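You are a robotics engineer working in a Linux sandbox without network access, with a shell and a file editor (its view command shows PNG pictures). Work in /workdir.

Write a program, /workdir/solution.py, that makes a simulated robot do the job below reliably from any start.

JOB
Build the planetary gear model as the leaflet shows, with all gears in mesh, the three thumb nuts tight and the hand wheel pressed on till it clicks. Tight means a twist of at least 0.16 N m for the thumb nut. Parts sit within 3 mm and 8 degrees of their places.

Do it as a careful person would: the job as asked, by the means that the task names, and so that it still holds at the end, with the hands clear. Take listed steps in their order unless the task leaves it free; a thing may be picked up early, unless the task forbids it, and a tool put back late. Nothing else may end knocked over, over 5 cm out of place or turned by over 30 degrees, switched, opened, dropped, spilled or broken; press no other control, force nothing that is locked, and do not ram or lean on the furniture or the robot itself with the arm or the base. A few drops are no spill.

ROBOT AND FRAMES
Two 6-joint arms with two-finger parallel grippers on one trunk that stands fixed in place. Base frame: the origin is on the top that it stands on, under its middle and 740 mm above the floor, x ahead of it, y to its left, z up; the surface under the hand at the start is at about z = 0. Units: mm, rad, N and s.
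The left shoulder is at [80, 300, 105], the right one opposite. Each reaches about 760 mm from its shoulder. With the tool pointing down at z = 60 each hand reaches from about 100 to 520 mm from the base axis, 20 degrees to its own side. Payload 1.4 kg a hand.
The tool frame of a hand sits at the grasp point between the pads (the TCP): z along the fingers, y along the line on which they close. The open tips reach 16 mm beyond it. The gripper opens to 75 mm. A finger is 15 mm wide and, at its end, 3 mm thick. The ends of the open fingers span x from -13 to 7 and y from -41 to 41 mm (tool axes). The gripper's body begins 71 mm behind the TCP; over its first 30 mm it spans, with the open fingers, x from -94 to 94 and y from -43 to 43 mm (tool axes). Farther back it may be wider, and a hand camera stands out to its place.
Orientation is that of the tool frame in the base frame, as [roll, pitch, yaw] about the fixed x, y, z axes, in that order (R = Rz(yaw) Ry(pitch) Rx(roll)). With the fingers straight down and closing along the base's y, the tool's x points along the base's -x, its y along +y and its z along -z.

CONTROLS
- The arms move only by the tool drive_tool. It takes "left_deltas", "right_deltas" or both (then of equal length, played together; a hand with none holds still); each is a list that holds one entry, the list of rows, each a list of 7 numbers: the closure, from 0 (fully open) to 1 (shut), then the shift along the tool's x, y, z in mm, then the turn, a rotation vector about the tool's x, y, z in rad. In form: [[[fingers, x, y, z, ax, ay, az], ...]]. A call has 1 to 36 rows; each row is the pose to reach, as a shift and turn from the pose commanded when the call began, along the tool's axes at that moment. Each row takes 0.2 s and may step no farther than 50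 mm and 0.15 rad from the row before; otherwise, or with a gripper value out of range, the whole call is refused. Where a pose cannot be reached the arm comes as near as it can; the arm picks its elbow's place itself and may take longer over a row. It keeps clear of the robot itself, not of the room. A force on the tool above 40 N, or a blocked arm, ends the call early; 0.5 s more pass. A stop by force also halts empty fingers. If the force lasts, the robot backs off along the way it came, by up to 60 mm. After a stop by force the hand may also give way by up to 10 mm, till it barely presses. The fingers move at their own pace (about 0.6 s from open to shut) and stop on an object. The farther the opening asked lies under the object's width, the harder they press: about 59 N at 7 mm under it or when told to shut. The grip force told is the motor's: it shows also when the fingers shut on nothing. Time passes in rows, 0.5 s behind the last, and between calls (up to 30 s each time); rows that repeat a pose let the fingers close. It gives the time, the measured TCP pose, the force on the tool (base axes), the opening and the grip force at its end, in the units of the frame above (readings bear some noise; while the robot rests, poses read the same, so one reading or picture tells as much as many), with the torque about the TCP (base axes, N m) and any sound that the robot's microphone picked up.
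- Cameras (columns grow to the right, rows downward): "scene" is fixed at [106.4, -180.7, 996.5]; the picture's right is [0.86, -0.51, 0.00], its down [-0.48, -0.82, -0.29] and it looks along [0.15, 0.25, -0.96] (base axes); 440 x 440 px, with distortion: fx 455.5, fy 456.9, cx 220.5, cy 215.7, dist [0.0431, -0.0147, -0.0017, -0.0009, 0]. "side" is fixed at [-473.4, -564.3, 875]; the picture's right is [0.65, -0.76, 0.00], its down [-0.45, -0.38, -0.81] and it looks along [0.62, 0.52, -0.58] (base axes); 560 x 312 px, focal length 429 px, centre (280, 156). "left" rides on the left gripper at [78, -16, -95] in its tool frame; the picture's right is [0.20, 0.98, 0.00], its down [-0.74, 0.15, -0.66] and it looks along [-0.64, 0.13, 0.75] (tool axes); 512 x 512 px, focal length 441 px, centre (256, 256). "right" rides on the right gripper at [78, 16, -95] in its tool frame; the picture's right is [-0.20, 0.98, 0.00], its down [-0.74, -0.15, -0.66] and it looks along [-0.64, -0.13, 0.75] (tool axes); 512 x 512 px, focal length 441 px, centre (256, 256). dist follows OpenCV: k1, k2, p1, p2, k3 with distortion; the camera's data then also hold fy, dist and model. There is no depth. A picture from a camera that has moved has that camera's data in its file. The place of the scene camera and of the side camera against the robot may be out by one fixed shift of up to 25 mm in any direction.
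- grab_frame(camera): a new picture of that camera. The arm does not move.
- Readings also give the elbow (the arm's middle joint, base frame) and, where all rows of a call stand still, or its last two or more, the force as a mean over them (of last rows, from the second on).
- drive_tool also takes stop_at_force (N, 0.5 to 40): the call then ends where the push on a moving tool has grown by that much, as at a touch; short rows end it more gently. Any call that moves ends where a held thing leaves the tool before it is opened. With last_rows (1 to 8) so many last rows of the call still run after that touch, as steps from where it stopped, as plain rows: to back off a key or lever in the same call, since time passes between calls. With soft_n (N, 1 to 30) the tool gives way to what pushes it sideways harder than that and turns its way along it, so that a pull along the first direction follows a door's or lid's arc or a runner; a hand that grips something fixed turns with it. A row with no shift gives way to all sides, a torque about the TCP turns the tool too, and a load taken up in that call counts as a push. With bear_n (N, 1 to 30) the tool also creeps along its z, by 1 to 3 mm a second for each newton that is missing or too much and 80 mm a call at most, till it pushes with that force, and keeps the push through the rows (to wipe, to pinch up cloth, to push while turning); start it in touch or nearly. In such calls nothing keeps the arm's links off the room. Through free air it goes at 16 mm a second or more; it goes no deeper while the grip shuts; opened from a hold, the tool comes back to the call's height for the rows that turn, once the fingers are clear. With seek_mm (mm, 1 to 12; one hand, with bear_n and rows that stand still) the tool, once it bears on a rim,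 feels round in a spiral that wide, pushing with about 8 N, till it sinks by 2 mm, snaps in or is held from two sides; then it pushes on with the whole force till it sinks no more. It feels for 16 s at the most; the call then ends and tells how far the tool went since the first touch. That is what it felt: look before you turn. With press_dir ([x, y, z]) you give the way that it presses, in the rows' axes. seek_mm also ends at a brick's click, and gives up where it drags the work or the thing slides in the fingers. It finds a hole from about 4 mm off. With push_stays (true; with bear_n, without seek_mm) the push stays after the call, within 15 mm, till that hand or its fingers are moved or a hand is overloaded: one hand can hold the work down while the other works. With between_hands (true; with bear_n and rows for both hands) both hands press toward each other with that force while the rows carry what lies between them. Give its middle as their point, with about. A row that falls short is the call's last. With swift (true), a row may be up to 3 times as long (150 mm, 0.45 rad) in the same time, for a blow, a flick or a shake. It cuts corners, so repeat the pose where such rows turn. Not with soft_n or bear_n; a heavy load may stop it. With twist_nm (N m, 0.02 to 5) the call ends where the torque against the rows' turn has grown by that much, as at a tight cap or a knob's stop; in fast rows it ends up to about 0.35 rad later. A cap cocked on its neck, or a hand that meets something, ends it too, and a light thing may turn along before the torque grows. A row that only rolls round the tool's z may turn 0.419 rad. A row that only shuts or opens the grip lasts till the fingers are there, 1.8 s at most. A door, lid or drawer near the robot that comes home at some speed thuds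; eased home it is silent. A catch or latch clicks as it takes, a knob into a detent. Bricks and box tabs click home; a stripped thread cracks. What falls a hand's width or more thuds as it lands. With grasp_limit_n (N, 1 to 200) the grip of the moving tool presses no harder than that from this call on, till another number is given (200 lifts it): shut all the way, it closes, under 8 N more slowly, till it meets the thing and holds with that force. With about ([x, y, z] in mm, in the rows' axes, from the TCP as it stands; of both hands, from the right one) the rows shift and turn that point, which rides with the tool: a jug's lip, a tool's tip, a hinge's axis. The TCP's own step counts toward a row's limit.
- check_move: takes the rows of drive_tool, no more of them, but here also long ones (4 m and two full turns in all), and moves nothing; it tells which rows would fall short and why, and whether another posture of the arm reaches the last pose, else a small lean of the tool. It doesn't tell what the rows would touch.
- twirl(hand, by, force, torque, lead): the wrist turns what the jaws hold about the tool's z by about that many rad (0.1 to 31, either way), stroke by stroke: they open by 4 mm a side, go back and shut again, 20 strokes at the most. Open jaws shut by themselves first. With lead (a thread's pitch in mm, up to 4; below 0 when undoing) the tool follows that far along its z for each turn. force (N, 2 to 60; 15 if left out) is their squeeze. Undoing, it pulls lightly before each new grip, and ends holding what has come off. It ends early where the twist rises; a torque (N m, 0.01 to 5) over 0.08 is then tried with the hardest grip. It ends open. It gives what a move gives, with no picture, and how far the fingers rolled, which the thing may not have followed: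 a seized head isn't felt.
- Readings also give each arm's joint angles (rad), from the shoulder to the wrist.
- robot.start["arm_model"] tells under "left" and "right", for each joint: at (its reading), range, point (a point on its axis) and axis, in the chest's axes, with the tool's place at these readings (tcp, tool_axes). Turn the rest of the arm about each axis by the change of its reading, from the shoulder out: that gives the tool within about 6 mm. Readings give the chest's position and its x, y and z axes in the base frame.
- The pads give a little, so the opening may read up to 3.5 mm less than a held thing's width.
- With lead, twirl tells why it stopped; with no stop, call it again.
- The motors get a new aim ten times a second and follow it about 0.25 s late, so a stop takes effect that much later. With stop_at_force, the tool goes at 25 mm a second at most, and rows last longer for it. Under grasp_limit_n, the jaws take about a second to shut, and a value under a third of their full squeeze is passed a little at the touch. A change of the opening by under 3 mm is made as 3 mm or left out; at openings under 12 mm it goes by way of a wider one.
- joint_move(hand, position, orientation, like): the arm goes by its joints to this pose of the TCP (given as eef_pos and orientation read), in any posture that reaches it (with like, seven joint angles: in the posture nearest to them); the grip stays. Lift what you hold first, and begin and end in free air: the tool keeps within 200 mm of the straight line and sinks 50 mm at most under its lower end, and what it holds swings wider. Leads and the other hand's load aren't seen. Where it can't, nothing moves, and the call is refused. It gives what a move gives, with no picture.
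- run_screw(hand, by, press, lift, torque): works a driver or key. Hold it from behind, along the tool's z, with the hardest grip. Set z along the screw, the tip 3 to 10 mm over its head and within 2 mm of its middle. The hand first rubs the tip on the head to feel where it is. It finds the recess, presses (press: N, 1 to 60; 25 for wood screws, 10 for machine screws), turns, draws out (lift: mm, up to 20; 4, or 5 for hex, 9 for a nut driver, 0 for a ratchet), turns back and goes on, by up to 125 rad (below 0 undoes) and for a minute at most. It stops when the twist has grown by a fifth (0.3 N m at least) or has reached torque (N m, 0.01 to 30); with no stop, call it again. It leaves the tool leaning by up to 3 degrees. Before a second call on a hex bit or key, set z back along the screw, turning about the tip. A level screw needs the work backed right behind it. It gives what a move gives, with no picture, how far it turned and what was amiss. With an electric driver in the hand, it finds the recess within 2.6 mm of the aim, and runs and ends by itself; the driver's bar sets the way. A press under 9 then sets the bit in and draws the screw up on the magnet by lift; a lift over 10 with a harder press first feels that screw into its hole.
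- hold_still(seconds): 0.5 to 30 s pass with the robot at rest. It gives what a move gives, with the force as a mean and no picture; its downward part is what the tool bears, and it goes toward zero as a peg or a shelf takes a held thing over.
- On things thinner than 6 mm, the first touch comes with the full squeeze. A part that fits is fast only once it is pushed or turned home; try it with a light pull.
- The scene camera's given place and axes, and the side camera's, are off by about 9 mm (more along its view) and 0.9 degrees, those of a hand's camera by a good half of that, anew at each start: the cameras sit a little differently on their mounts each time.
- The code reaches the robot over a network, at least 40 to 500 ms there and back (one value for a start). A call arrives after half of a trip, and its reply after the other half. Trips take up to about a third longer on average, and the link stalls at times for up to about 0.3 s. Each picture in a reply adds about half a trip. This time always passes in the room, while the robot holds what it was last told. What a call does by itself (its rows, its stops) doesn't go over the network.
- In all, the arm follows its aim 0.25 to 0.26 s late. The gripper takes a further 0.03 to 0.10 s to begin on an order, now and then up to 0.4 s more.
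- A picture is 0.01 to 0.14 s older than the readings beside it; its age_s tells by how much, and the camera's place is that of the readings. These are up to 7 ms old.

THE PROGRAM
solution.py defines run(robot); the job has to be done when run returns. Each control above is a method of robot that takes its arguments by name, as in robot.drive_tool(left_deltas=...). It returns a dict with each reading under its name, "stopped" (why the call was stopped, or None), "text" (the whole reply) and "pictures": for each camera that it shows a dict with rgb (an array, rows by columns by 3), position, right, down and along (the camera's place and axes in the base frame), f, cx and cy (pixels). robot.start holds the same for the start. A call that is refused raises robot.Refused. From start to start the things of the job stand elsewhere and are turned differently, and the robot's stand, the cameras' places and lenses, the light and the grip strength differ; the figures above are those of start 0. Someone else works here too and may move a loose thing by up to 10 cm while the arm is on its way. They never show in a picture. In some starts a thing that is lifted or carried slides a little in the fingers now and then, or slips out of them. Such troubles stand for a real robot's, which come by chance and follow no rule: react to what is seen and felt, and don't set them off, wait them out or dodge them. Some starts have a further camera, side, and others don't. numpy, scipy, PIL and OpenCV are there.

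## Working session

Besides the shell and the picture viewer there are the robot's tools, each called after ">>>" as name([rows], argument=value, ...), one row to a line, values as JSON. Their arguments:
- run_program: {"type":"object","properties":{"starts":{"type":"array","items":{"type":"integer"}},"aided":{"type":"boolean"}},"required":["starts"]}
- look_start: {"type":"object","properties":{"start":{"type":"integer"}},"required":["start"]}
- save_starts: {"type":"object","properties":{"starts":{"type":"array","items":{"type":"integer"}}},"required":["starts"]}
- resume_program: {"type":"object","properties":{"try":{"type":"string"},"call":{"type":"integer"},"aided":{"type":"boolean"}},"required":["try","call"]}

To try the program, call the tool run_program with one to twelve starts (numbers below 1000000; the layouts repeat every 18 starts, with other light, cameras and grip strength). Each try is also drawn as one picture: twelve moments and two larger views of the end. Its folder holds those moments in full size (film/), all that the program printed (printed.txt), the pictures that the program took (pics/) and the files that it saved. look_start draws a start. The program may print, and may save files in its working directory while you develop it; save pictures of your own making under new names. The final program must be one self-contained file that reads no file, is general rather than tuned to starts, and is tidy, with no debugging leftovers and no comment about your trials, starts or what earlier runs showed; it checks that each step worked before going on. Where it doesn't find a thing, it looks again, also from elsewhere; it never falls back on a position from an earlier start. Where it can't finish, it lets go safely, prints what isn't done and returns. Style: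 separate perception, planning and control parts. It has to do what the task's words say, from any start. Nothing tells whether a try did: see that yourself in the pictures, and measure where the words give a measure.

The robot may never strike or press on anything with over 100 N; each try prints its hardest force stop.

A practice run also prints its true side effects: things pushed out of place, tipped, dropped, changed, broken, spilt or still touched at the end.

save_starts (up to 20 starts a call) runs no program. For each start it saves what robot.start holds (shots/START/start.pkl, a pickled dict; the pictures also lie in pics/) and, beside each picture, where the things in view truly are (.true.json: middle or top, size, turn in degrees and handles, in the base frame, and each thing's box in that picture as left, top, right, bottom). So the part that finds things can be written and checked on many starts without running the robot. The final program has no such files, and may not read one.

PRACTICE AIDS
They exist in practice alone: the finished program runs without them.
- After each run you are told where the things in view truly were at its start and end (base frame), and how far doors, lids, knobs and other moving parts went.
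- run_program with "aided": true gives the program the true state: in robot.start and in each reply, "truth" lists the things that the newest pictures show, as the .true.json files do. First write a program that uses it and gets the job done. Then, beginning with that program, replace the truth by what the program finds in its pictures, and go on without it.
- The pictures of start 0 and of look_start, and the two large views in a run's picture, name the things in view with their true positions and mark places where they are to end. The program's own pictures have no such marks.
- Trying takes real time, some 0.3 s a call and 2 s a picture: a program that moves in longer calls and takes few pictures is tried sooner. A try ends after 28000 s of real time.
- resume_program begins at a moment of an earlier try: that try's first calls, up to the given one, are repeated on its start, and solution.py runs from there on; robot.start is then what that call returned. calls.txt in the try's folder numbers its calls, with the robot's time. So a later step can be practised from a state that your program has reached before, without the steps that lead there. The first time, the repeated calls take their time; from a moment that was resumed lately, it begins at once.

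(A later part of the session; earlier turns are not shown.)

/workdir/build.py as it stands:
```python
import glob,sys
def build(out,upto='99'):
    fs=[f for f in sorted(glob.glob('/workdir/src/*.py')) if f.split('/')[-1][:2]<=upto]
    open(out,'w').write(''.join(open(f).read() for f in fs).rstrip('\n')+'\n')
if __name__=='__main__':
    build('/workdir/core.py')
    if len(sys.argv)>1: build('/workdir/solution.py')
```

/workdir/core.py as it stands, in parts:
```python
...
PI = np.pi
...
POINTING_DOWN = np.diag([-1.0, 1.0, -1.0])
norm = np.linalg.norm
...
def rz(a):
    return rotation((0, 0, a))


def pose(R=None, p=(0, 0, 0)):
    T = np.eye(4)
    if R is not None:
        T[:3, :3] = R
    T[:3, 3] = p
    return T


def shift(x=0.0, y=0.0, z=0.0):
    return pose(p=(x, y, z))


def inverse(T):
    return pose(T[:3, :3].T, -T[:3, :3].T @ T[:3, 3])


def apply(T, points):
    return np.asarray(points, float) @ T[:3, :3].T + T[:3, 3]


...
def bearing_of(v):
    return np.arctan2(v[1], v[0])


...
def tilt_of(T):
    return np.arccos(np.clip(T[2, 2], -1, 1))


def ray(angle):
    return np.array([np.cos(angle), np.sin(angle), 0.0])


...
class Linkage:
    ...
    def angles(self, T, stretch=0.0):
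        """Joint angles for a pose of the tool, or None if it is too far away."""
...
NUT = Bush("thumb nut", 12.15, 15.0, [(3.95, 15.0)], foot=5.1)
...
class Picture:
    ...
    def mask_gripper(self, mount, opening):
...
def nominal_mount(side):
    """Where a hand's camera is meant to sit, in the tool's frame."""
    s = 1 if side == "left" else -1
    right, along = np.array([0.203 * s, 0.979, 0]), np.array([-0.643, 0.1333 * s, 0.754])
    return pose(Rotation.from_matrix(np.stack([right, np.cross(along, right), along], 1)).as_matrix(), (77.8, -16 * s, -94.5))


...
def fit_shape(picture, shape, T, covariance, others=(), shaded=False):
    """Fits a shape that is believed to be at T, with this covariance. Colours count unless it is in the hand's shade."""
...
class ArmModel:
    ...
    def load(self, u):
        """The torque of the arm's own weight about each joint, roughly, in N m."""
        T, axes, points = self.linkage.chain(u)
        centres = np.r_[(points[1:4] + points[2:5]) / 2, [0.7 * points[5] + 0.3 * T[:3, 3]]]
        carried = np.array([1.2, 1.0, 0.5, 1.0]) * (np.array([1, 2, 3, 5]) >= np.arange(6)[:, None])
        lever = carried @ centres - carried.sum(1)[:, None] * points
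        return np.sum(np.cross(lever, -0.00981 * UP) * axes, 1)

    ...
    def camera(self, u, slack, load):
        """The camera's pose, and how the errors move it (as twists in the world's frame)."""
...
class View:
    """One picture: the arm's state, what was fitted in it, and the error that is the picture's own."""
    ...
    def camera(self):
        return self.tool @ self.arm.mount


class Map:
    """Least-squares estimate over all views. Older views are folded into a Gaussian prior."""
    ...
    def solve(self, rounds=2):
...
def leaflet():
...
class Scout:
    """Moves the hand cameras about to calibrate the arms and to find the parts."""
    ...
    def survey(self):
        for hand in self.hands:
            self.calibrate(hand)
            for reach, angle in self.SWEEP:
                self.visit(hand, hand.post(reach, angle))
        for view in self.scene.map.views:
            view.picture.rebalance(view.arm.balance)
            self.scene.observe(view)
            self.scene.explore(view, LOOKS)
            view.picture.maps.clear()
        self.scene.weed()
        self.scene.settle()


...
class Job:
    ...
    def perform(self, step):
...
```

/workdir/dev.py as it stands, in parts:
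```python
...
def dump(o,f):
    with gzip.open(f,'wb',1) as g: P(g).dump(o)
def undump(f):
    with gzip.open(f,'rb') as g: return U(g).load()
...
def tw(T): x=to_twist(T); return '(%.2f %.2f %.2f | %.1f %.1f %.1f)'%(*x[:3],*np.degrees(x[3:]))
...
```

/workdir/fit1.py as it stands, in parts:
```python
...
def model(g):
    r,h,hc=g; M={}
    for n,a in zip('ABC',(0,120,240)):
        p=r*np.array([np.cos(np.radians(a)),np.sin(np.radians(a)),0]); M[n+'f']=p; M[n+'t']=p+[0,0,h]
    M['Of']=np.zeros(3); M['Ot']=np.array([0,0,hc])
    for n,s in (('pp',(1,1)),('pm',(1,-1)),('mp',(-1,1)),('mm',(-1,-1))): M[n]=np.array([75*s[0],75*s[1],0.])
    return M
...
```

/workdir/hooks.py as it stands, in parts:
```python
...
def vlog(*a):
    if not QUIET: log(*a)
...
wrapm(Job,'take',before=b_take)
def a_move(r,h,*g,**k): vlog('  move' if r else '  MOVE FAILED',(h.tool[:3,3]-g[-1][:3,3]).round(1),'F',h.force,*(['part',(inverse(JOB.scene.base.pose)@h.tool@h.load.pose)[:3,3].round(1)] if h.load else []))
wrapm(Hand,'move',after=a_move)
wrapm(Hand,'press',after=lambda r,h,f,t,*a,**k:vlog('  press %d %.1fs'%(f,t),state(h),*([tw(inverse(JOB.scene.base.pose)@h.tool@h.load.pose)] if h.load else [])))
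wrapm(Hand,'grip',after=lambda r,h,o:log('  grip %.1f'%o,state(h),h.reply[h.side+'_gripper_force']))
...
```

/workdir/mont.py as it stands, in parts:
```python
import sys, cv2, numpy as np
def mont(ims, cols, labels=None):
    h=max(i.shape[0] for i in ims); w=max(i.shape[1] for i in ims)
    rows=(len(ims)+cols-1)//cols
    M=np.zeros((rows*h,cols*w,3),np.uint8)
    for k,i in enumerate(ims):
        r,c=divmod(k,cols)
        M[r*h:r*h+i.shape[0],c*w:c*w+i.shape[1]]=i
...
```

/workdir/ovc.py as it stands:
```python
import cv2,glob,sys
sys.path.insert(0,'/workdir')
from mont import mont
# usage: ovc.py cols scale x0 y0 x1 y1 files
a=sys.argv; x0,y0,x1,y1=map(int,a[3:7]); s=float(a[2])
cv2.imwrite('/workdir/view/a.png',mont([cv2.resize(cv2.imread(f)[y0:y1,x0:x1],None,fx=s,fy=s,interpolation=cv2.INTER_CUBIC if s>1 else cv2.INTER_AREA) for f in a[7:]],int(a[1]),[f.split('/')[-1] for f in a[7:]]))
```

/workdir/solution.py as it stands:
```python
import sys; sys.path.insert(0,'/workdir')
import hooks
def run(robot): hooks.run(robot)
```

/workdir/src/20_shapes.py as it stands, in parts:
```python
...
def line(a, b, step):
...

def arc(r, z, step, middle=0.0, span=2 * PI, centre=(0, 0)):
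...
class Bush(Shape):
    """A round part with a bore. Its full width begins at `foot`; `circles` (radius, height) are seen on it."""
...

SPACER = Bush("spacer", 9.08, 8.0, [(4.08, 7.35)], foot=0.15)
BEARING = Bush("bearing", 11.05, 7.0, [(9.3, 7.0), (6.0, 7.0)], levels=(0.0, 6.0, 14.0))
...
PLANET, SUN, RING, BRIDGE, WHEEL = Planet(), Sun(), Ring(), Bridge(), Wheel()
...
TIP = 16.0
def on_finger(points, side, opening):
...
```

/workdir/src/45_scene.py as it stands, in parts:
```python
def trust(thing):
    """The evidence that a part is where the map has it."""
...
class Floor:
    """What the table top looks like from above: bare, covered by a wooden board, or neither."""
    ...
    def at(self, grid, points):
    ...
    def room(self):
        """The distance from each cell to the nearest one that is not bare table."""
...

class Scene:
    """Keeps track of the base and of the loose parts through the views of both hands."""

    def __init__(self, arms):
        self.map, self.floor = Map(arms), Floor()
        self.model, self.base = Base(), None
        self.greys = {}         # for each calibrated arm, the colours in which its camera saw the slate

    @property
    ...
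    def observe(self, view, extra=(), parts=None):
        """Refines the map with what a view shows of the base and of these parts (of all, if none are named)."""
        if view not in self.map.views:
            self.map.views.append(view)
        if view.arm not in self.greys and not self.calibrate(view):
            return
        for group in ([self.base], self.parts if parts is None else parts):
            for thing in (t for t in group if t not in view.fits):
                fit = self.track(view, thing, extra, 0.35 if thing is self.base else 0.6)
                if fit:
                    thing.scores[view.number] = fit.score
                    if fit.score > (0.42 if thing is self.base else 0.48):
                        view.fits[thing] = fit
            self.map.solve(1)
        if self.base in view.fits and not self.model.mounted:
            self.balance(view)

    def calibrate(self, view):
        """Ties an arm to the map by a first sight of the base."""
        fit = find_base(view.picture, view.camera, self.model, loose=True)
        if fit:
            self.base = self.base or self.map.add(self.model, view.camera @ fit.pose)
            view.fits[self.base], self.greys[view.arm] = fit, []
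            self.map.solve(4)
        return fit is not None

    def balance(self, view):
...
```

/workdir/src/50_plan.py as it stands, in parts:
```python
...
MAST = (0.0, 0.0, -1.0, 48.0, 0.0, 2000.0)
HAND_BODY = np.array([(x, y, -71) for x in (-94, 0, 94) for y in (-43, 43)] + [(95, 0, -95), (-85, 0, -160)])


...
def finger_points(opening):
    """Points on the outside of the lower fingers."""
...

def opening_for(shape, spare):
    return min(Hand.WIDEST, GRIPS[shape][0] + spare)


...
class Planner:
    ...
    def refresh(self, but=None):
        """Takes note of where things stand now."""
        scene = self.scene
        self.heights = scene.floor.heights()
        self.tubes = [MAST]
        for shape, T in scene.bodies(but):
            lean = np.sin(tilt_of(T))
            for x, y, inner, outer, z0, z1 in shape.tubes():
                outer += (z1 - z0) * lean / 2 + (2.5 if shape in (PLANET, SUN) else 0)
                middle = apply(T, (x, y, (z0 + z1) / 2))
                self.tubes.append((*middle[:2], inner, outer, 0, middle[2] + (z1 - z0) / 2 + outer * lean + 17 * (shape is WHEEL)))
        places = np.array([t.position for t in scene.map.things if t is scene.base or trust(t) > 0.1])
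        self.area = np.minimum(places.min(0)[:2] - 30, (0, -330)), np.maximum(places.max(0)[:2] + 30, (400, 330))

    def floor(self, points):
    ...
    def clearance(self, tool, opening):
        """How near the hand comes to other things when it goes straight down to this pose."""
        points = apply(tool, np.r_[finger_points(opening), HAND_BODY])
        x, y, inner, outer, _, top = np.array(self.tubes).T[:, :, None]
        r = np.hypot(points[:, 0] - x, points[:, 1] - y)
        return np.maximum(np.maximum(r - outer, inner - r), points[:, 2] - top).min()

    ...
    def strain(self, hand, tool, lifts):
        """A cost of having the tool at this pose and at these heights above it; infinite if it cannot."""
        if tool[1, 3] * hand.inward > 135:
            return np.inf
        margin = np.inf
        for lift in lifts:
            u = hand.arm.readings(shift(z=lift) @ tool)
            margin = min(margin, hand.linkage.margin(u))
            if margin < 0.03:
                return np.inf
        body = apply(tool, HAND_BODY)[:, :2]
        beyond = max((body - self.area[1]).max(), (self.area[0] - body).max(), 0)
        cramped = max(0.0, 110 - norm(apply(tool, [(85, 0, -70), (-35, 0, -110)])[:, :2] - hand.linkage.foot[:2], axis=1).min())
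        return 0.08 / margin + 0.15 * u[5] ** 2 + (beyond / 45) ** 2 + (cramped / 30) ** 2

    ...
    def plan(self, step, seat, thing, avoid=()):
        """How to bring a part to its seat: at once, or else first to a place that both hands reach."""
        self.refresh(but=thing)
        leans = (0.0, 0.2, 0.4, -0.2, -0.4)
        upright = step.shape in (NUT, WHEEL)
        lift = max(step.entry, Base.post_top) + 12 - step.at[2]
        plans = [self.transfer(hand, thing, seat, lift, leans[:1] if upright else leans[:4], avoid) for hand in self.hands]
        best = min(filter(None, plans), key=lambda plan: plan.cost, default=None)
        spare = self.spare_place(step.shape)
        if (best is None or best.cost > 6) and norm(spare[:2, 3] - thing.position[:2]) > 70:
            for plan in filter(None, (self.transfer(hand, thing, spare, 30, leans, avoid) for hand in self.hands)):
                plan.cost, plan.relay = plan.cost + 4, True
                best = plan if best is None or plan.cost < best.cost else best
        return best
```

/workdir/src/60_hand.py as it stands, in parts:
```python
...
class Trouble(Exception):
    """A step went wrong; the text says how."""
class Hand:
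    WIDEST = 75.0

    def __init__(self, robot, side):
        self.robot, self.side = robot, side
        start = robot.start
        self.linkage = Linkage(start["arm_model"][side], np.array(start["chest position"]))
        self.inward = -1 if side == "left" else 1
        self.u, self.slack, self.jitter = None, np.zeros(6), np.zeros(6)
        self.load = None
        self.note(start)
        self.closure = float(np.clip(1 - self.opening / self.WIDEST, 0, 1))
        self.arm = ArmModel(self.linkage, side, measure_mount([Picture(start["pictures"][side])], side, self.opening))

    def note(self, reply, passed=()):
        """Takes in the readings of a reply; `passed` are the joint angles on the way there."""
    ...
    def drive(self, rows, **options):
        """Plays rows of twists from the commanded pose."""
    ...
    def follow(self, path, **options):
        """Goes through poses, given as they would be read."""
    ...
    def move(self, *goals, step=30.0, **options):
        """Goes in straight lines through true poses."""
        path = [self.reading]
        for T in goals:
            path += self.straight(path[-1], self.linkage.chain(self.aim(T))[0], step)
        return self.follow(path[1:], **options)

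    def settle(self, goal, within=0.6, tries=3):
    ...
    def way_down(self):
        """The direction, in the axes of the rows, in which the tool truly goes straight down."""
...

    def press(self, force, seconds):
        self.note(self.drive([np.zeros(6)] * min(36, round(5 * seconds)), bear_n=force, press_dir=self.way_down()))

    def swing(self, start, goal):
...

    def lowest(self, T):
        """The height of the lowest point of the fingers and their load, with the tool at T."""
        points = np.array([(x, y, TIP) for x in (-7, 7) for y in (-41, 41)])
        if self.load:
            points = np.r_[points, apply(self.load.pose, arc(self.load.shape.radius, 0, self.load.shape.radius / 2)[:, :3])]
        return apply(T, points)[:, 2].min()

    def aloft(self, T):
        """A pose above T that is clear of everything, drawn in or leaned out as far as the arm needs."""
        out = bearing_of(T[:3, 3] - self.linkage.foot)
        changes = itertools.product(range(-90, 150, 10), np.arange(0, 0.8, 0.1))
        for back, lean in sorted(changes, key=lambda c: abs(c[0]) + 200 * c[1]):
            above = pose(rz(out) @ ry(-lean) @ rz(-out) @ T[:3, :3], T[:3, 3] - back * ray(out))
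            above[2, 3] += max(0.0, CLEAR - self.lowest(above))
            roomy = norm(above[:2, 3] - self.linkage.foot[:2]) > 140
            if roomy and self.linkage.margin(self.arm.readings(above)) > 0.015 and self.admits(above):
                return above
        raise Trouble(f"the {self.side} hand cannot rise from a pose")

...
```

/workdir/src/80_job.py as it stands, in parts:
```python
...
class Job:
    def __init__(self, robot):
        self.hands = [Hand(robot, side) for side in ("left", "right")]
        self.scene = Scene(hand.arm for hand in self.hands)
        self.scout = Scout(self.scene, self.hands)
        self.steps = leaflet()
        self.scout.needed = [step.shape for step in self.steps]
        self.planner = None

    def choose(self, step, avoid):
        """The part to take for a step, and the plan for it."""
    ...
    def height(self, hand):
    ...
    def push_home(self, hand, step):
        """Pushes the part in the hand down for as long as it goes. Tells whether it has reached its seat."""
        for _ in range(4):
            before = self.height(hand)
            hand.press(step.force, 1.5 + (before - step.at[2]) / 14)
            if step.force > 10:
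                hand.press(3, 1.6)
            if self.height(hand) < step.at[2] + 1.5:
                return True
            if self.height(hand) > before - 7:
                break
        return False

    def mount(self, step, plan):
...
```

```bash
cd /workdir; python3 - <<'E'
import re
def sub(f,a,b,n=1):
    s=open(f).read(); assert a in s,(f,a); open(f,'w').write(s.replace(a,b,n))
sub('src/20_shapes.py','''SPACER = Bush(''','''class Bench(Shape):
    """The near corner of the wooden bench to the left of the table. Its frame lies on top of that corner."""
    name, radius, period, top, thickness = "bench", 100.0, 2 * PI, 117.0, 32.0

    def outline(self, eye, step):
        return np.vstack([line((0, 0, z), (*end, z), 2 * step) for z in (0, -self.thickness) for end in ((220, 0), (0, 130))])


SPACER = Bush(''')
sub('src/45_scene.py','''class Scene:''','''class Room:
    """The furniture round the work: the bench to its left, the leaflet behind it and the wall to its right."""

    def __init__(self):
        self.middle = self.bench = None
        self.doubt = 22.0       # how far the bench may be from where it is taken to be

    def place(self, base):
        self.middle, self.bench = base[:2], shift(base[0], base[1] + 410, Bench.top)

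    def find_bench(self, views):
        spread = np.diag([16, 12, 1, 0.003, 0.003, 0.03]) ** 2
        fits = [(fit_shape(v.picture, Bench(), inverse(v.camera) @ self.bench, spread), v) for v in views
                if norm(v.camera[:2, 3] - self.bench[:2, 3]) < 260]
        fits = [(fit, v) for fit, v in fits if fit.seen > 0.4 and fit.score > 0.35]
        if fits:
            fit, view = max(fits, key=lambda item: item[0].score * item[0].seen)
            self.bench, self.doubt = view.camera @ fit.pose, 3.0

    def gap(self, points):
        """How far these points keep from the furniture."""
        if self.middle is None:
            return np.inf
        x, y, z = (apply(inverse(self.bench), points) + (self.doubt, self.doubt, 0)).T
        bench, upon_bench = np.max([-x, -y, z], 0), np.max([55 - x, 30 - y, z - 150], 0)
        x, y, z = (points - (*self.middle, 0)).T
        return np.min([bench, upon_bench, np.maximum(200 + 0.2 * z - x, np.abs(y - 50) - 240), y + 600])

    def overlap(self, point, radius):
        """How far a circle round a point has to move to the right to be clear of the bench."""
        if self.middle is None:
            return 0.0
        x, y, _ = apply(inverse(self.bench), point) + self.doubt
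        return max(0.0, y + np.sqrt(radius ** 2 - min(x, 0) ** 2)) if x > -radius else 0.0


class Scene:''')
sub('src/45_scene.py','self.map, self.floor = Map(arms), Floor()','self.map, self.floor, self.room = Map(arms), Floor(), Room()')
sub('src/45_scene.py','''            self.map.solve(4)
''','''            self.map.solve(4)
            self.room.place(self.base.position)
''')
sub('src/50_plan.py','''HAND_BODY = np.array([(x, y, -71) for x in (-94, 0, 94) for y in (-43, 43)] + [(95, 0, -95), (-85, 0, -160)])
''','''HAND_BODY = np.array([(x, y, -71) for x in np.linspace(-94, 94, 9) for y in (-43, 43)]
                     + [(x, y, -71) for x in (-94, 100) for y in (-20, 0, 20)] + [(-85, 0, -160)])
''')
sub('src/50_plan.py','''def opening_for(''','''def hand_points(opening):
    """Points on the outside of the whole hand."""
    roots = [(x, 25, -52) for x in (6, -20, -45, -70)]
    return np.vstack([finger_points(opening), HAND_BODY] + [on_finger(roots, side, opening) for side in (1, -1)])


def opening_for(''')
sub('src/50_plan.py','''        places = np.array([t.position for t in scene.map.things if t is scene.base or trust(t) > 0.1])
        self.area = np.minimum(places.min(0)[:2] - 30, (0, -330)), np.maximum(places.max(0)[:2] + 30, (400, 330))
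''','')
sub('src/50_plan.py','points = apply(tool, np.r_[finger_points(opening), HAND_BODY])','points = apply(tool, hand_points(opening))')
sub('src/50_plan.py','''        body = apply(tool, HAND_BODY)[:, :2]
        beyond = max((body - self.area[1]).max(), (self.area[0] - body).max(), 0)
''','''        gap = self.scene.room.gap(apply(tool, OPEN_HAND))
        if gap < 3:
            return np.inf
''')
sub('src/50_plan.py','(beyond / 45) ** 2','8 / gap')
sub('src/50_plan.py','''def opening_for(shape, spare):
    return min(Hand.WIDEST,''','''WIDEST = 75.0
OPEN_HAND = hand_points(WIDEST)


def opening_for(shape, spare):
    return min(WIDEST,''')
sub('src/50_plan.py','leans = (0.0, 0.2, 0.4, -0.2, -0.4)','leans = (0.0, 0.2, 0.4, -0.2, -0.4, 0.6)')
s=open('src/60_hand.py').read().replace('    WIDEST = 75.0\n\n','').replace('self.WIDEST','WIDEST').replace('def __init__(self, robot, side):\n        self.robot, self.side = robot, side','def __init__(self, robot, side):\n        self.robot, self.side, self.room = robot, side, Room()');open('src/60_hand.py','w').write(s)
sub('src/60_hand.py','''    def lowest(self, T):
        """The height of the lowest point of the fingers and their load, with the tool at T."""
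        points = np.array([(x, y, TIP) for x in (-7, 7) for y in (-41, 41)])
        if self.load:
            points = np.r_[points, apply(self.load.pose, arc(self.load.shape.radius, 0, self.load.shape.radius / 2)[:, :3])]
        return apply(T, points)[:, 2].min()
''','''    def underside(self):
        """The lowest points of the fingers and of their load."""
        points = np.array([(x, y, TIP) for x in (-7, 7) for y in (-41, 41)])
        if self.load:
            points = np.r_[points, apply(self.load.pose, arc(self.load.shape.radius, 0, self.load.shape.radius / 2)[:, :3])]
        return points

    def lowest(self, T):
        return apply(T, self.underside())[:, 2].min()
''')
sub('src/60_hand.py','''        out = bearing_of(T[:3, 3] - self.linkage.foot)
        changes''','''        T = shift(y=-self.room.overlap(T[:3, 3], max(75, norm(self.underside(), axis=1).max() + 5))) @ T
        out = bearing_of(T[:3, 3] - self.linkage.foot)
        changes''')
sub('src/80_job.py','''        self.scout = Scout(''','''        for hand in self.hands:
            hand.room = self.scene.room
        self.scout = Scout(''')
E
python3 build.py; cat > d2.py <<'E'
from dev import *
import dev,json
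job=undump('runs/019_start5/state_380.gz'); sc=job.scene
sc.room=Room(); sc.room.place(sc.base.position); print(sc.room.bench[:3,3])
vs=[]
arm=job.hands[0].arm
for f in sorted(glob.glob('runs/008_start5/pics/*left.json'))[1:]:
    j=json.load(open(f)); j['rgb']=cv2.imread(f[:-4]+'png')[...,::-1]; p=Picture(j,arm.balance); p.mask_gripper(arm.mount,75)
    v=View(arm,arm.linkage.angles(p.reported@inverse(nominal_mount('left'))),np.zeros(6),p); vs.append(v)
    if norm(v.camera[:2,3]-sc.room.bench[:2,3])<260:
        g=fit_shape(p,Bench(),inverse(v.camera)@sc.room.bench,np.diag([16, 12, 1, 0.003, 0.003, 0.03]) ** 2); print(f[-13:],'%.2f %.2f'%(g.score,g.seen),tw(v.camera@g.pose))
sc.room.find_bench(vs); print(tw(sc.room.bench),sc.room.doubt)
for h in job.hands: h.room=sc.room; h.admits=lambda T:True
step=job.steps[0]; print(step.name)
t=[t for t in sc.parts if t.shape is PLANET][0]; T0=t.pose.copy()
for d in ((0,0),(20,29),(7,35)):
    t.pose=shift(*d)@T0; t0=time.time()
    plan,thing=job.choose(step,[]); g=thing.pose@plan.grasp
    print(d,plan.cost,plan.relay,'heading %.2f tilt %.2f'%(bearing_of(-g[:3,0]),tilt_of(g@pose(POINTING_DOWN))),sc.room.gap(apply(g,OPEN_HAND)),time.time()-t0)
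E
python3 d2.py
```

```text
[331.94 439.24 117.  ]
003_left.json 0.00 0.00 (331.94 439.24 117.00 | 0.0 0.0 0.0)
037_left.json 0.00 0.00 (331.94 439.24 117.00 | 0.0 0.0 0.0)
039_left.json 0.32 0.71 (330.54 442.66 117.22 | -0.0 0.0 -1.2)
041_left.json 0.34 0.41 (338.83 442.86 117.08 | 0.0 0.0 -1.2)
044_left.json 0.00 0.00 (331.94 439.24 117.00 | 0.0 0.0 0.0)
(331.94 439.24 117.00 | 0.0 0.0 0.0) 22.0
planet gear on post 3
(0, 0) 3.9709252675738247 False heading 0.76 tilt 0.40 8.583810444410517 0.040691375732421875Traceback (most recent call last):
  File "/workdir/d2.py", line 18, in <module>
    plan,thing=job.choose(step,[]); g=thing.pose@plan.grasp
               ~~~~~~~~~~^^^^^^^^^
  File "/workdir/core.py", line 1717, in choose
    raise Trouble(f"no {step.shape.name} is within reach")
core.Trouble: no planet gear is within reach
```

```bash
cd /workdir; sed -i 's/fit.seen > 0.4 and fit.score > 0.35\]/fit.seen > 0.35 and fit.score > 0.25]/; s/key=lambda item: item\[0\].score \* item\[0\].seen)/key=lambda item: item[0].score)/' src/45_scene.py; python3 build.py; python3 d2.py | tail -5
```

```text
(338.83 442.86 117.08 | 0.0 0.0 -1.2) 3.0
planet gear on post 3
(0, 0) 3.783229341911214 False heading -0.81 tilt 0.00 5.451921784195008 0.04446744918823242
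(20, 29) 3.860517237107654 False heading 0.76 tilt 0.40 9.654596420001141 0.03712630271911621
(7, 35) 3.830359206433534 False heading 0.76 tilt 0.40 9.65909572361052 0.035103559494018555
```

```bash
cd /workdir; python3 - <<'E'
def sub(f,a,b,n=1):
    s=open(f).read(); assert a in s,(f,a); open(f,'w').write(s.replace(a,b,n))
sub('src/60_hand.py','''        return self.follow(path[1:], **options)
''','''        if not self.follow(path[1:], **options) and self.stopped:
            raise Trouble(f"the {self.side} hand was stopped: {self.stopped}")
''')
sub('hooks.py',"vlog('  move' if r else '  MOVE FAILED',","vlog('  move',")
E
python3 build.py
cat > exp.py <<'E'
from dev import *
def run(job):
    sc=job.scene
    if not hasattr(sc,'room'):
        sc.room=Room(); sc.room.place(sc.base.position); sc.room.bench=pose(rz(-.02),(339,443,117)); sc.room.doubt=3
        for h in job.hands: h.room=sc.room
    job.steps=leaflet()[len(job.scene.model.mounted):]
    while job.steps[0].shape is not NUT:
        job.perform(job.steps[0]); job.steps.pop(0)
    dump(job,'state_%d.gz'%job.hands[0].robot.n)
E
echo /workdir/runs/019_start5/state_380.gz > resume.txt
```

```text
(no output)
```

>>> resume_program(try="019_start5", call=380)

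```text
start 5: the program ran to its end; ended at 518 s after 42 calls; force stops 0; side effects: none; picture: runs/020_start5/film.png
truly, at the start (base frame, mm): slate gear base middle [324.0, 37.0, 38.0], turned -90.0 degrees; gear spacer middle [280.0, -105.0, 10.0], turned -90.0 degrees; gear spacer middle [280.0, -165.0, 10.0], turned -90.0 degrees; gear spacer middle [280.0, -225.0, 10.0], turned -90.0 degrees; gear spacer middle [280.0, -285.0, 10.0], turned -90.0 degrees; planet bearing middle [338.0, -105.0, 18.0], turned -90.0 degrees; planet gear middle [292.0, 393.0, 12.0], turned -90.0 degrees; pillar sleeve middle [396.0, -105.0, 15.0], turned -90.0 degrees; planet bearing middle [338.0, -165.0, 18.0], turned -90.0 degrees; planet gear middle [292.0, 321.0, 12.0], turned -90.0 degrees; pillar sleeve middle [396.0, -165.0, 15.0], turned -90.0 degrees; planet bearing middle [338.0, -225.0, 18.0], turned -90.0 degrees; planet gear middle [292.0, 249.0, 12.0], turned -90.0 degrees; pillar sleeve middle [396.0, -225.0, 15.0], turned -90.0 degrees; sun gear middle [151.0, 302.0, 23.0], turned 6.0 degrees; ring gear middle [420.0, 343.0, 16.0], turned -90.0 degrees
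truly, at the end (base frame, mm): slate gear base middle [324.0, 37.0, 38.0], turned -90.0 degrees; planet bearing middle [306.0, 6.0, 36.0], turned -46.0 degrees; planet gear middle [306.0, 6.0, 39.0], turned 13.0 degrees; pillar sleeve middle [396.0, -105.0, 15.0], turned -90.0 degrees; planet bearing middle [306.0, 69.0, 36.0], turned -61.0 degrees; planet gear middle [305.0, 69.0, 39.0], turned -169.0 degrees; pillar sleeve middle [396.0, -165.0, 15.0], turned -90.0 degrees; planet bearing middle [360.0, 38.0, 36.0], turned -45.0 degrees; planet gear middle [360.0, 38.0, 39.0], turned -106.0 degrees; pillar sleeve middle [396.0, -225.0, 15.0], turned -90.0 degrees; sun gear middle [323.0, 38.0, 56.0], turned 33.0 degrees; ring gear middle [420.0, 343.0, 16.0], turned -90.0 degrees; gear bridge middle [425.0, 207.0, 23.0], turned -90.0 degrees; thumb nut middle [456.0, -105.0, 13.0], turned -90.0 degrees; thumb nut middle [490.0, -341.0, 8.0], turned -159.0 degrees; thumb nut middle [456.0, -225.0, 13.0], turned -90.0 degrees
[380] resumed /workdir/runs/019_start5/state_380.gz
Traceback (most recent call last):
  File "/workdir/hooks.py", line 35, in run
    with open('log.txt','w') as f, contextlib.redirect_stdout(f): exp.run(JOB)
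                                                                  ~~~~~~~^^^^^
  File "/workdir/exp.py", line 9, in run
    job.perform(job.steps[0]); job.steps.pop(0)
    ~~~~~~~~~~~^^^^^^^^^^^^^^
  File "/workdir/dev.py", line 42, in g
    r=f(*a,**k)
  File "/workdir/core.py", line 1814, in perform
    self.take(plan, thing)
    ~~~~~~~~~^^^^^^^^^^^^^
  File "/workdir/dev.py", line 42, in g
    r=f(*a,**k)
  File "/workdir/core.py", line 1731, in take
    raise Trouble(f"the {shape.name} is not where it was seen")
core.Trouble: the ring gear is not where it was seen
```

```bash
cd /workdir; cat runs/020_start5/log.txt | cut -c1-200; python3 ovc.py 1 0.7 0 0 1024 1024 $(ls runs/020_start5/ov/*look* | tail -1)
```

```text
[380] ===== planet gear on post 3 t=0
[380] take left planet (307,385,6.4 t0|1.24/5) cost 3.7  tilt 0.00
[382] look left jit (-0.14 -0.15 -0.34 | -0.0 -0.0 0.1) ring:0.71 plan:0.72
[383]   move [ 0.8 -0.6 -0.8] F [-0.1  0.7  0.2]
[384] look left jit (-0.05 -0.02 0.06 | 0.0 -0.0 -0.0) plan:0.74
[385]   grip 50.0 F[-1.2 -0.4  1.2] T[ 0.05 -0.05  0.02] w50.0 0.2
[386]   move [-0.4 -0.1  0.4] F [1.1 0.  0.7]
[387]   move [0.6 0.8 0.2] F [-0.3 -0.3  0.6]
[388]   grip 30.0 F[-1.3 -0.1  1. ] T[ 0.    0.02 -0.02] w38.8 53.1
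[389]   move [ 1.1  0.  -0.9] F [ 0.4 -0.3 -0.1] part [-27.2 357.6  20.2]
[392] look left jit (0.07 0.02 0.05 | 0.0 -0.0 0.0) base:0.57
[392]  held 0.41 seen 0.91 (0.52 -0.64 0.99 | 0.9 0.9 0.5) part in base (-18.35 -27.85 66.83 | -0.4 1.0 100.5)
[392]  mounted sun gear 0.00 seen 0.00 (-0.00 -0.00 -0.00 | 0.0 0.0 -0.0) yaw 4.6
[392]  mounted planet gear 0.76 seen 0.33 (-0.43 0.18 0.08 | 0.1 -0.1 0.4) yaw 13.8
[392]  mounted planet gear 0.00 seen 0.00 (-0.00 -0.00 0.00 | -0.0 0.0 0.0) yaw 10.5
[393]   move [-2.3 -0.6  0.6] F [ 1.3 -0.2 -0.5] part [-20.6 -31.8  28.6]
[394] look left jit (-0.63 0.10 0.36 | -0.0 -0.1 -0.0) base:0.62
[394]  held 0.41 seen 0.84 (0.83 -0.85 0.78 | 0.8 0.7 0.5) part in base (-20.07 -29.38 27.79 | 0.8 0.5 100.7)
[394]  mounted sun gear 0.62 seen 0.47 (-0.27 0.29 -0.16 | 0.2 -0.1 -0.4) yaw 4.3
[394]  mounted planet gear 0.84 seen 0.12 (-0.66 0.16 0.01 | 0.0 -0.1 -0.3) yaw 13.5
[394]  mounted planet gear 0.79 seen 0.37 (-0.02 -0.30 0.06 | 0.1 0.1 0.0) yaw 10.5
[395]   move [ 0.6  0.  -1.7] F [-0.1  0.1 -1. ] part [-17.4 -31.1  21.8]
[396]   move [-0.9  0.1  0.3] F [ 0.5 -0.8  1.2] part [-18.6 -31.   23.3]
[397]   move [0.6 0.  1.6] F [-0.4 -0.9  0.3] part [-17.6 -31.1  25. ]
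[398]   move [ 0.5  0.2 -0.5] F [-0.4  0.3  0.5] part [-17.4 -30.9  23.5]
[399]   press 7 2.6s F[-0.2  0.1  7.1] T[ 0.04 -0.15  0.04] w38.8 (-17.57 -30.98 13.23 | -0.2 -0.1 100.9)
[400]   press 7 1.9s F[ 0.3 -0.5  7.6] T[ 0.03 -0.1   0.05] w38.8 (-17.57 -30.98 13.23 | -0.2 -0.1 100.9)
[401]   move [ 0.2  0.1 -3. ] F [ 0.4 -1.4 -0.4] part [-17.7 -31.   26. ]
[402] look left jit (0.05 0.04 0.05 | -0.0 -0.1 -0.0) base:0.59
[402]  held 0.37 seen 0.81 (0.83 -0.85 0.78 | 0.8 0.7 0.5) part in base (-18.81 -30.78 25.90 | 0.0 -0.2 100.6)
[402]  mounted sun gear 0.65 seen 0.56 (-0.28 0.27 -0.12 | 0.2 -0.1 0.1) yaw 4.4
[402]  mounted planet gear 0.84 seen 0.18 (-0.64 0.16 0.03 | 0.1 -0.1 -0.5) yaw 13.4
[402]  mounted planet gear 0.79 seen 0.33 (0.01 -0.33 0.03 | 0.1 0.1 0.2) yaw 10.8
[403]   move [ 0.3 -0.1  0.4] F [-0.1 -0.7  0.3] part [-17.7 -31.2  23.9]
[404]   press 7 2.6s F[0.4 0.  8. ] T[ 0.03 -0.12  0.04] w38.8 (-18.43 -30.85 13.93 | 0.2 0.5 100.8)
[405]   press 7 1.9s F[-0.7 -0.2  7.3] T[ 0.03 -0.13  0.03] w38.8 (-18.64 -31.15 13.60 | 0.1 0.7 100.8)
[406]   move [ 0.6 -0.5 -3.4] F [0.4 0.  0. ] part [-17.4 -31.6  25.6]
[407] look left jit (-0.22 -0.03 0.15 | -0.0 -0.0 -0.0) base:0.58
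[407]  held 0.37 seen 0.81 (0.83 -0.85 0.78 | 0.8 0.7 0.5) part in base (-17.82 -30.29 25.23 | 0.2 -0.2 100.5)
[407]  mounted sun gear 0.63 seen 0.57 (0.03 0.27 -0.08 | 0.1 -0.1 -0.6) yaw 3.8
[407]  mounted planet gear 0.84 seen 0.18 (-0.60 0.16 0.04 | 0.1 -0.1 -0.4) yaw 13.4
[407]  mounted planet gear 0.80 seen 0.32 (0.01 -0.30 0.04 | 0.1 0.1 -0.1) yaw 10.7
[408]   move [-0.3  0.4 -0.5] F [0.5 0.4 0.3] part [-18.3 -30.6  23. ]
[409]   press 7 2.6s F[-0.1  0.4  7.1] T[-0.04 -0.01  0.01] w38.8 (-18.54 -31.11 13.57 | -0.2 -0.0 100.8)
[410]   press 7 1.9s F[0.2 0.4 7.6] T[-0.02 -0.11  0.03] w38.8 (-18.53 -31.11 13.38 | -0.2 -0.0 100.8)
[411]   move [ 0.9 -0.1 -1.7] F [ 0.4  0.4 -0.7] part [-17.2 -31.1  27.3]
[412] look left jit (0.29 0.15 -0.03 | -0.0 -0.0 0.0) base:0.60
[412]  held 0.38 seen 0.84 (0.83 -0.85 0.78 | 0.8 0.7 0.5) part in base (-18.26 -30.88 27.39 | 0.3 -0.1 101.0)
[412]  mounted sun gear 0.67 seen 0.53 (-0.04 0.47 -0.03 | -0.1 -0.2 -1.2) yaw 2.6
[412]  mounted planet gear 0.84 seen 0.18 (-0.59 0.20 0.05 | 0.1 -0.1 -0.3) yaw 13.5
[412]  mounted planet gear 0.79 seen 0.32 (0.01 -0.26 0.04 | 0.1 0.1 0.4) yaw 11.1
[413]   move [-0.7  0.7 -2.6] F [ 1.7 -1.7 -1.1] part [-18.7 -30.3  21. ]
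[414]   move [ 0.8 -0.7  2.8] F [ 0.1 -0.4 -0.5] part [-17.3 -31.7  25.6]
[415]   move [ 0.1  0.2 -0.5] F [0.1 0.  0.8] part [-17.7 -31.1  23.7]
[416]   press 7 2.6s F[1.4 0.9 5.5] T[-0.04 -0.03  0.  ] w38.8 (-18.45 -31.74 13.68 | -0.3 0.3 102.6)
[417]   press 7 1.9s F[-0.3  1.4  8.3] T[ 0.02 -0.06  0.02] w38.8 (-18.46 -32.39 6.93 | -0.4 0.5 102.6)
[418]   grip 46.8 F[ 0.  -1.7 -0.3] T[-0.01  0.06  0.02] w46.7 0.1
[419]   move [ 1.1 -1.9 -1.2] F [ 1.  -0.4 -1.9]
[420] look left jit (-0.29 0.10 0.44 | -0.0 -0.0 -0.0) base:0.59
[420]  mounted planet gear 0.70 seen 0.86 (-0.01 0.11 0.36 | -0.7 -0.0 -0.1) yaw 12.3
[420]  mounted sun gear 0.70 seen 0.85 (-0.06 0.38 -0.00 | -0.0 -0.2 0.2) yaw 2.8
[420]  mounted planet gear 0.81 seen 0.37 (-0.58 0.18 0.07 | 0.1 -0.1 -0.4) yaw 13.4
[420]  mounted planet gear 0.73 seen 0.51 (0.04 -0.15 0.06 | 0.2 0.1 -0.1) yaw 10.9
[420]  mounted planet gear 0.70 seen 0.86 (0.09 0.16 0.13 | -0.2 -0.1 0.1) yaw 12.5
[420] ===== ring gear t=514
[420] take left ring ge(435,333,5.5 t0|1.62/8) cost 2.0  tilt 0.20
[422] look left jit (0.00 0.00 0.00 | 0.0 0.0 0.0) 
```

View /workdir/view/a.png

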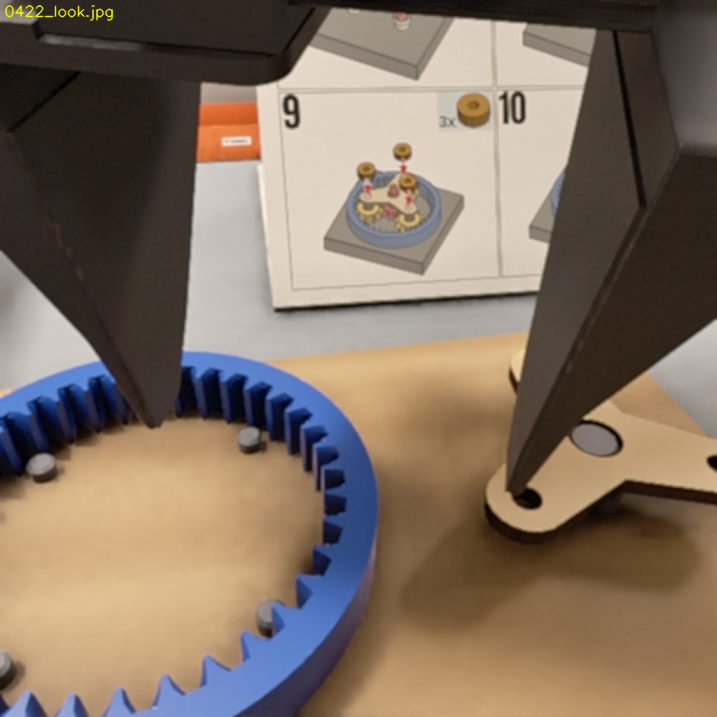

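```bash
cd /workdir; python3 - <<'E'
def sub(f,a,b,n=1):
    s=open(f).read(); assert a in s,(f,a); open(f,'w').write(s.replace(a,b,n))
sub('src/45_scene.py','0.35 if thing is self.base else 0.6','0.35 if thing.shape.radius > 40 else 0.6')
sub('src/60_hand.py','''    def press(self, force, seconds):
        self.note(self.drive([np.zeros(6)] * min(36, round(5 * seconds)), bear_n=force, press_dir=self.way_down()))
''','''    def press(self, force, seconds, wiggle=0.0):
        """Pushes straight down, and goes round in circles of up to `wiggle` mm meanwhile."""
        down, count = np.array(self.way_down()), min(36, round(5 * seconds))
        rows = np.zeros((count, 6))
        for k in range(count - 1):
            radius = wiggle * min(1, 0.6 + 0.5 * k / count, (count - 1 - k) / 3)
            rows[k, :3] = radius * np.cross(down, ray(k * PI / 3))
        self.note(self.drive(rows, bear_n=force, press_dir=list(map(float, down))))
''')
sub('src/80_job.py','''        for _ in range(4):
            before = self.height(hand)
            hand.press(step.force, 1.5 + (before - step.at[2]) / 14)
            if step.force > 10:
                hand.press(3, 1.6)
            if self.height(hand) < step.at[2] + 1.5:
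                return True
            if self.height(hand) > before - 7:
                break
        return False
''','''        wiggle = 0.0
        for _ in range(5):
            before = self.height(hand)
            hand.press(step.force, 1.5 + wiggle / 2 + (before - step.at[2]) / 14, wiggle)
            if step.force > 10:
                hand.press(3, 1.6)
            if self.height(hand) < step.at[2] + 1.5:
                return True
            if self.height(hand) > before - 3 and wiggle > 3:
                break
            wiggle = 3.2 if wiggle else 2.4
        return False
''')
sub('hooks.py',"'  press %d %.1fs'%(f,t)","'  press %d %.1fs'%(f,t),a")
E
python3 build.py
```

```text
(no output)
```

>>> resume_program(try="019_start5", call=380)

```text
start 5: the program ran to its end; ended at 647 s after 95 calls; force stops 0; side effects: gear ring is still touched; picture: runs/021_start5/film.png
truly, at the start (base frame, mm): slate gear base middle [324.0, 37.0, 38.0], turned -90.0 degrees; gear spacer middle [280.0, -105.0, 10.0], turned -90.0 degrees; gear spacer middle [280.0, -165.0, 10.0], turned -90.0 degrees; gear spacer middle [280.0, -225.0, 10.0], turned -90.0 degrees; gear spacer middle [280.0, -285.0, 10.0], turned -90.0 degrees; planet bearing middle [338.0, -105.0, 18.0], turned -90.0 degrees; planet gear middle [292.0, 393.0, 12.0], turned -90.0 degrees; pillar sleeve middle [396.0, -105.0, 15.0], turned -90.0 degrees; planet bearing middle [338.0, -165.0, 18.0], turned -90.0 degrees; planet gear middle [292.0, 321.0, 12.0], turned -90.0 degrees; pillar sleeve middle [396.0, -165.0, 15.0], turned -90.0 degrees; planet bearing middle [338.0, -225.0, 18.0], turned -90.0 degrees; planet gear middle [292.0, 249.0, 12.0], turned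 -90.0 degrees; pillar sleeve middle [396.0, -225.0, 15.0], turned -90.0 degrees; sun gear middle [151.0, 302.0, 23.0], turned 6.0 degrees; ring gear middle [420.0, 343.0, 16.0], turned -90.0 degrees
truly, at the end (base frame, mm): slate gear base middle [324.0, 37.0, 38.0], turned -90.0 degrees; gear spacer middle [306.0, 6.0, 29.0], turned -166.0 degrees; gear spacer middle [360.0, 37.0, 29.0], turned -62.0 degrees; planet bearing middle [306.0, 6.0, 36.0], turned -46.0 degrees; planet gear middle [305.0, 5.0, 42.0], turned 10.0 degrees; pillar sleeve middle [396.0, -105.0, 15.0], turned -90.0 degrees; planet bearing middle [306.0, 68.0, 36.0], turned -60.0 degrees; planet gear middle [306.0, 68.0, 39.0], turned -166.0 degrees; pillar sleeve middle [396.0, -165.0, 15.0], turned -90.0 degrees; planet gear middle [360.0, 38.0, 39.0], turned -107.0 degrees; pillar sleeve middle [396.0, -225.0, 15.0], turned -90.0 degrees; sun gear middle [324.0, 38.0, 56.0], turned 34.0 degrees; ring gear middle [322.0, 39.0, 60.0], turned -151.0 degrees; gear bridge middle [425.0, 207.0, 23.0], turned -90.0 degrees; thumb nut middle [456.0, -105.0, 13.0], turned -90.0 degrees; thumb nut middle [490.0, -341.0, 8.0], turned -159.0 degrees
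[380] resumed /workdir/runs/019_start5/state_380.gz
Traceback (most recent call last):
  File "/workdir/hooks.py", line 35, in run
    with open('log.txt','w') as f, contextlib.redirect_stdout(f): exp.run(JOB)
                                                                  ~~~~~~~^^^^^
  File "/workdir/exp.py", line 9, in run
    job.perform(job.steps[0]); job.steps.pop(0)
    ~~~~~~~~~~~^^^^^^^^^^^^^^
  File "/workdir/dev.py", line 42, in g
    r=f(*a,**k)
  File "/workdir/core.py", line 1826, in perform
    self.mount(step, plan)
    ~~~~~~~~~~^^^^^^^^^^^^
  File "/workdir/core.py", line 1811, in mount
    raise Trouble(f"the {step.name} does not go on")
core.Trouble: the ring gear does not go on
```

```bash
cd /workdir; cat runs/021_start5/log.txt | grep -v "  move" | cut -c1-170 | sed -n '12,75p'; python3 ovc.py 3 0.6 0 0 1024 1024 $(ls runs/021_start5/ov/*held* | sed -n '3,5p')
```

```text
[394] look left jit (-0.48 0.16 0.54 | 0.0 -0.1 -0.1) base:0.65
[394]  held 0.37 seen 0.83 (0.00 0.00 0.00 | 0.0 0.0 0.0) part in base (-18.92 -28.96 26.92 | 0.2 -0.2 101.0)
[394]  mounted sun gear 0.58 seen 0.51 (-0.24 0.33 -0.14 | 0.1 0.0 -0.7) yaw 3.9
[394]  mounted planet gear 0.85 seen 0.12 (-0.62 0.11 0.00 | 0.0 -0.1 0.1) yaw 13.5
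[394]  mounted planet gear 0.77 seen 0.36 (-0.02 -0.21 0.03 | 0.1 0.0 0.2) yaw 10.7
[396]   press 7 2.6s (0.0,) F[0.2 0.9 5.8] T[ 0.13 -0.06 -0.02] w38.8 (-18.34 -31.44 17.47 | 0.0 -0.1 101.0)
[397]   press 7 3.4s (2.4,) F[0.7 0.6 9.1] T[ 0.12 -0.11  0.01] w38.8 (-17.75 -32.17 16.84 | -0.1 -0.1 101.3)
[398]   press 7 3.7s (3.2,) F[1.7 0.6 8.9] T[ 0.15 -0.16 -0.01] w38.8 (-17.58 -32.63 16.28 | -0.2 0.1 101.2)
[400] look left jit (-0.39 0.18 0.58 | -0.0 -0.1 -0.1) base:0.63
[400]  held 0.40 seen 0.80 (1.18 -1.05 1.01 | -0.6 -0.6 0.5) part in base (-19.73 -27.85 27.32 | 0.6 -0.9 101.8)
[400]  mounted sun gear 0.66 seen 0.46 (0.26 0.27 -0.10 | 0.1 -0.1 3.8) yaw 7.7
[400]  mounted planet gear 0.81 seen 0.09 (-0.39 0.25 0.05 | -0.0 -0.0 -4.5) yaw 8.8
[400]  mounted planet gear 0.79 seen 0.38 (0.04 -0.25 0.04 | 0.1 0.1 -2.1) yaw 8.6
[405]   press 7 2.5s (0.0,) F[-1.2  0.8  5.5] T[ 0.01 -0.11  0.  ] w38.8 (-19.73 -31.61 14.10 | 0.0 0.9 97.3)
[406]   press 7 3.1s (2.4,) F[-1.4  2.2  6.3] T[ 0.03 -0.1   0.  ] w38.8 (-19.74 -31.73 13.60 | -0.2 1.1 97.2)
[407]   press 7 3.5s (3.2,) F[0.4 0.4 7.2] T[ 0.05 -0.07  0.02] w38.8 (-19.45 -32.06 13.67 | -0.1 1.1 97.2)
[409] look left jit (-0.06 0.20 0.24 | -0.0 -0.0 -0.1) base:0.62
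[409]  held 0.38 seen 0.80 (1.18 -1.05 1.01 | -0.6 -0.6 0.5) part in base (-18.64 -30.61 25.70 | 0.1 -0.1 97.1)
[409]  mounted sun gear 0.65 seen 0.58 (0.19 0.33 -0.07 | 0.1 0.0 -2.9) yaw 4.9
[409]  mounted planet gear 0.84 seen 0.22 (-0.33 0.04 0.05 | 0.1 -0.0 -5.3) yaw 8.1
[409]  mounted planet gear 0.84 seen 0.22 (-0.01 -0.08 0.05 | 0.1 0.1 0.5) yaw 9.1
[413]   press 7 2.6s (0.0,) F[-1.   1.7  7.7] T[-0.01 -0.07 -0.02] w38.8 (-18.30 -32.52 7.16 | -0.4 0.2 100.3)
[414]   grip 46.8 F[-0.2  0.5  0.5] T[-0.01  0.04 -0.03] w46.7 0.0
[416] look left jit (0.01 0.15 0.46 | -0.0 -0.0 -0.1) base:0.58
[416]  mounted planet gear 0.69 seen 0.87 (-0.18 0.22 0.34 | -1.1 -0.5 -0.1) yaw 10.0
[416]  mounted sun gear 0.69 seen 0.86 (0.16 0.28 0.03 | 0.1 -0.2 -0.1) yaw 4.8
[416]  mounted planet gear 0.77 seen 0.39 (-0.33 0.09 0.08 | 0.2 -0.0 0.1) yaw 8.3
[416]  mounted planet gear 0.70 seen 0.47 (0.03 -0.10 0.07 | 0.1 0.1 0.2) yaw 9.3
[416]  mounted planet gear 0.68 seen 0.87 (-0.17 0.33 0.14 | -0.3 -0.2 0.0) yaw 10.2
[416] ===== ring gear t=514
[416] take left ring ge(435,333,5.5 t0|1.81/9) cost 2.0  tilt 0.20
[418] look left jit (-0.12 0.42 -0.15 | -0.1 0.0 -0.0) brid:0.73 ring:0.71
[420] look left jit (-0.32 0.68 -0.41 | -0.1 0.0 -0.1) brid:0.61 ring:0.70
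[421]   grip 24.5 F[-1.  -0.1 -0.3] T[0. 0. 0.] w25.1 0.0
[425]   grip 4.5 F[ 1.8 -0.2  3.6] T[0.09 0.11 0.  ] w13.7 57.0
[428] look left jit (-0.13 -0.14 -0.41 | 0.0 0.1 -0.0) base:0.47
[428]  held 0.64 seen 0.32 (1.27 -0.48 1.74 | 0.1 -0.2 -0.1) part in base (-3.09 -0.10 71.05 | 0.3 -0.1 -61.5)
[428]  mounted sun gear 0.51 seen 0.31 (0.65 0.47 -0.04 | 0.1 0.0 -1.8) yaw 3.0
[428]  mounted planet gear 0.76 seen 0.33 (-0.25 0.72 -0.09 | -0.1 -0.1 0.5) yaw 8.7
[428]  mounted planet gear 0.65 seen 0.15 (-0.65 -0.16 -0.09 | -0.0 -0.1 0.9) yaw 10.2
[428]  mounted planet gear 0.65 seen 0.28 (-0.01 0.23 -0.02 | -0.1 -0.0 -0.4) yaw 9.7
[430] look left jit (0.00 0.00 0.00 | 0.0 0.0 0.0) 
[430]  held 0.69 seen 0.32 (0.90 -0.48 2.04 | 0.1 -0.1 -0.2) part in base (-0.34 3.50 28.10 | 0.2 -0.1 -61.9)
[430]  mounted sun gear 0.60 seen 0.72 (0.55 0.25 -0.07 | -0.0 0.2 2.1) yaw 5.1
[430]  mounted planet gear 0.72 seen 0.26 (0.02 0.78 -0.07 | -0.1 -0.1 0.0) yaw 8.7
[430]  mounted planet gear 0.73 seen 0.22 (-0.30 -0.04 -0.01 | 0.0 -0.0 0.5) yaw 9.7
[430]  mounted planet gear 0.65 seen 0.45 (-0.19 0.07 0.04 | -0.1 -0.1 0.1) yaw 9.8
[432]   press 7 3.2s (0.0,) F[-0.3  0.4  6.3] T[-0.08 -0.19  0.04] w13.7 (-0.14 -1.77 17.51 | -0.3 -0.4 -62.2)
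[433]   press 7 4.0s (2.4,) F[-1.6  2.4  6.4] T[-0.27 -0.22  0.07] w13.7 (0.13 -1.61 17.19 | -0.3 -0.4 -61.9)
[434]   press 7 4.3s (3.2,) F[-0.4  0.7  8.1] T[-0.28 -0.22  0.03] w13.7 (-0.81 -2.37 16.75 | -0.6 -0.2 -62.0)
[436] look left jit (0.00 0.00 0.00 | 0.0 0.0 0.0) 
[436]  held 0.69 seen 0.31 (0.84 -0.43 2.27 | 0.2 -0.3 -0.2) part in base (-2.00 1.65 26.47 | -0.1 0.1 -61.9)
[436]  mounted sun gear 0.60 seen 0.70 (0.23 -0.27 0.25 | 0.2 0.2 0.3) yaw 5.4
[436]  mounted planet gear 0.76 seen 0.15 (0.15 -0.46 0.15 | -0.1 -0.1 -1.7) yaw 7.1
[436]  mounted planet gear 0.71 seen 0.21 (0.65 -0.04 0.14 | 0.0 0.0 2.5) yaw 12.2
[436]  mounted planet gear 0.14 seen 0.51 (0.19 0.11 -0.05 | 0.0 0.1 11.2) yaw -9.0
[438]   press 7 3.1s (0.0,) F[-0.9 -0.3  6.7] T[-0.14 -0.17  0.04] w13.7 (0.50 -1.37 17.52 | -0.2 -0.1 -61.9)
[439]   press 7 4.0s (2.4,) F[-3.   1.8  6.5] T[-0.26 -0.21  0.05] w13.7 (0.70 -1.49 17.10 | -0.2 -0.2 -61.7)
[440]   press 7 4.3s (3.2,) F[-2.1  0.7  8.4] T[-0.33 -0.18  0.02] w13.7 (0.13 -2.00 16.82 | -0.5 -0.2 -61.6)
[442] look left jit (0.00 0.00 0.00 | 0.0 0.0 0.0) 
[442]  held 0.69 seen 0.32 (0.84 -0.43 2.31 | 0.2 -0.4 -0.1) part in base (-1.41 3.81 26.03 | 0.4 0.2 -61.5)
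[442]  mounted sun gear 0.61 seen 0.72 (0.32 -0.37 0.43 | 0.3 0.2 -0.5) yaw 4.8
[442]  mounted planet gear 0.75 seen 0.23 (0.25 -0.49 0.18 | -0.1 -0.1 0.0) yaw 8.7
[442]  mounted planet gear 0.72 seen 0.26 (0.79 0.06 0.21 | 0.1 0.0 0.8) yaw 13.0
```

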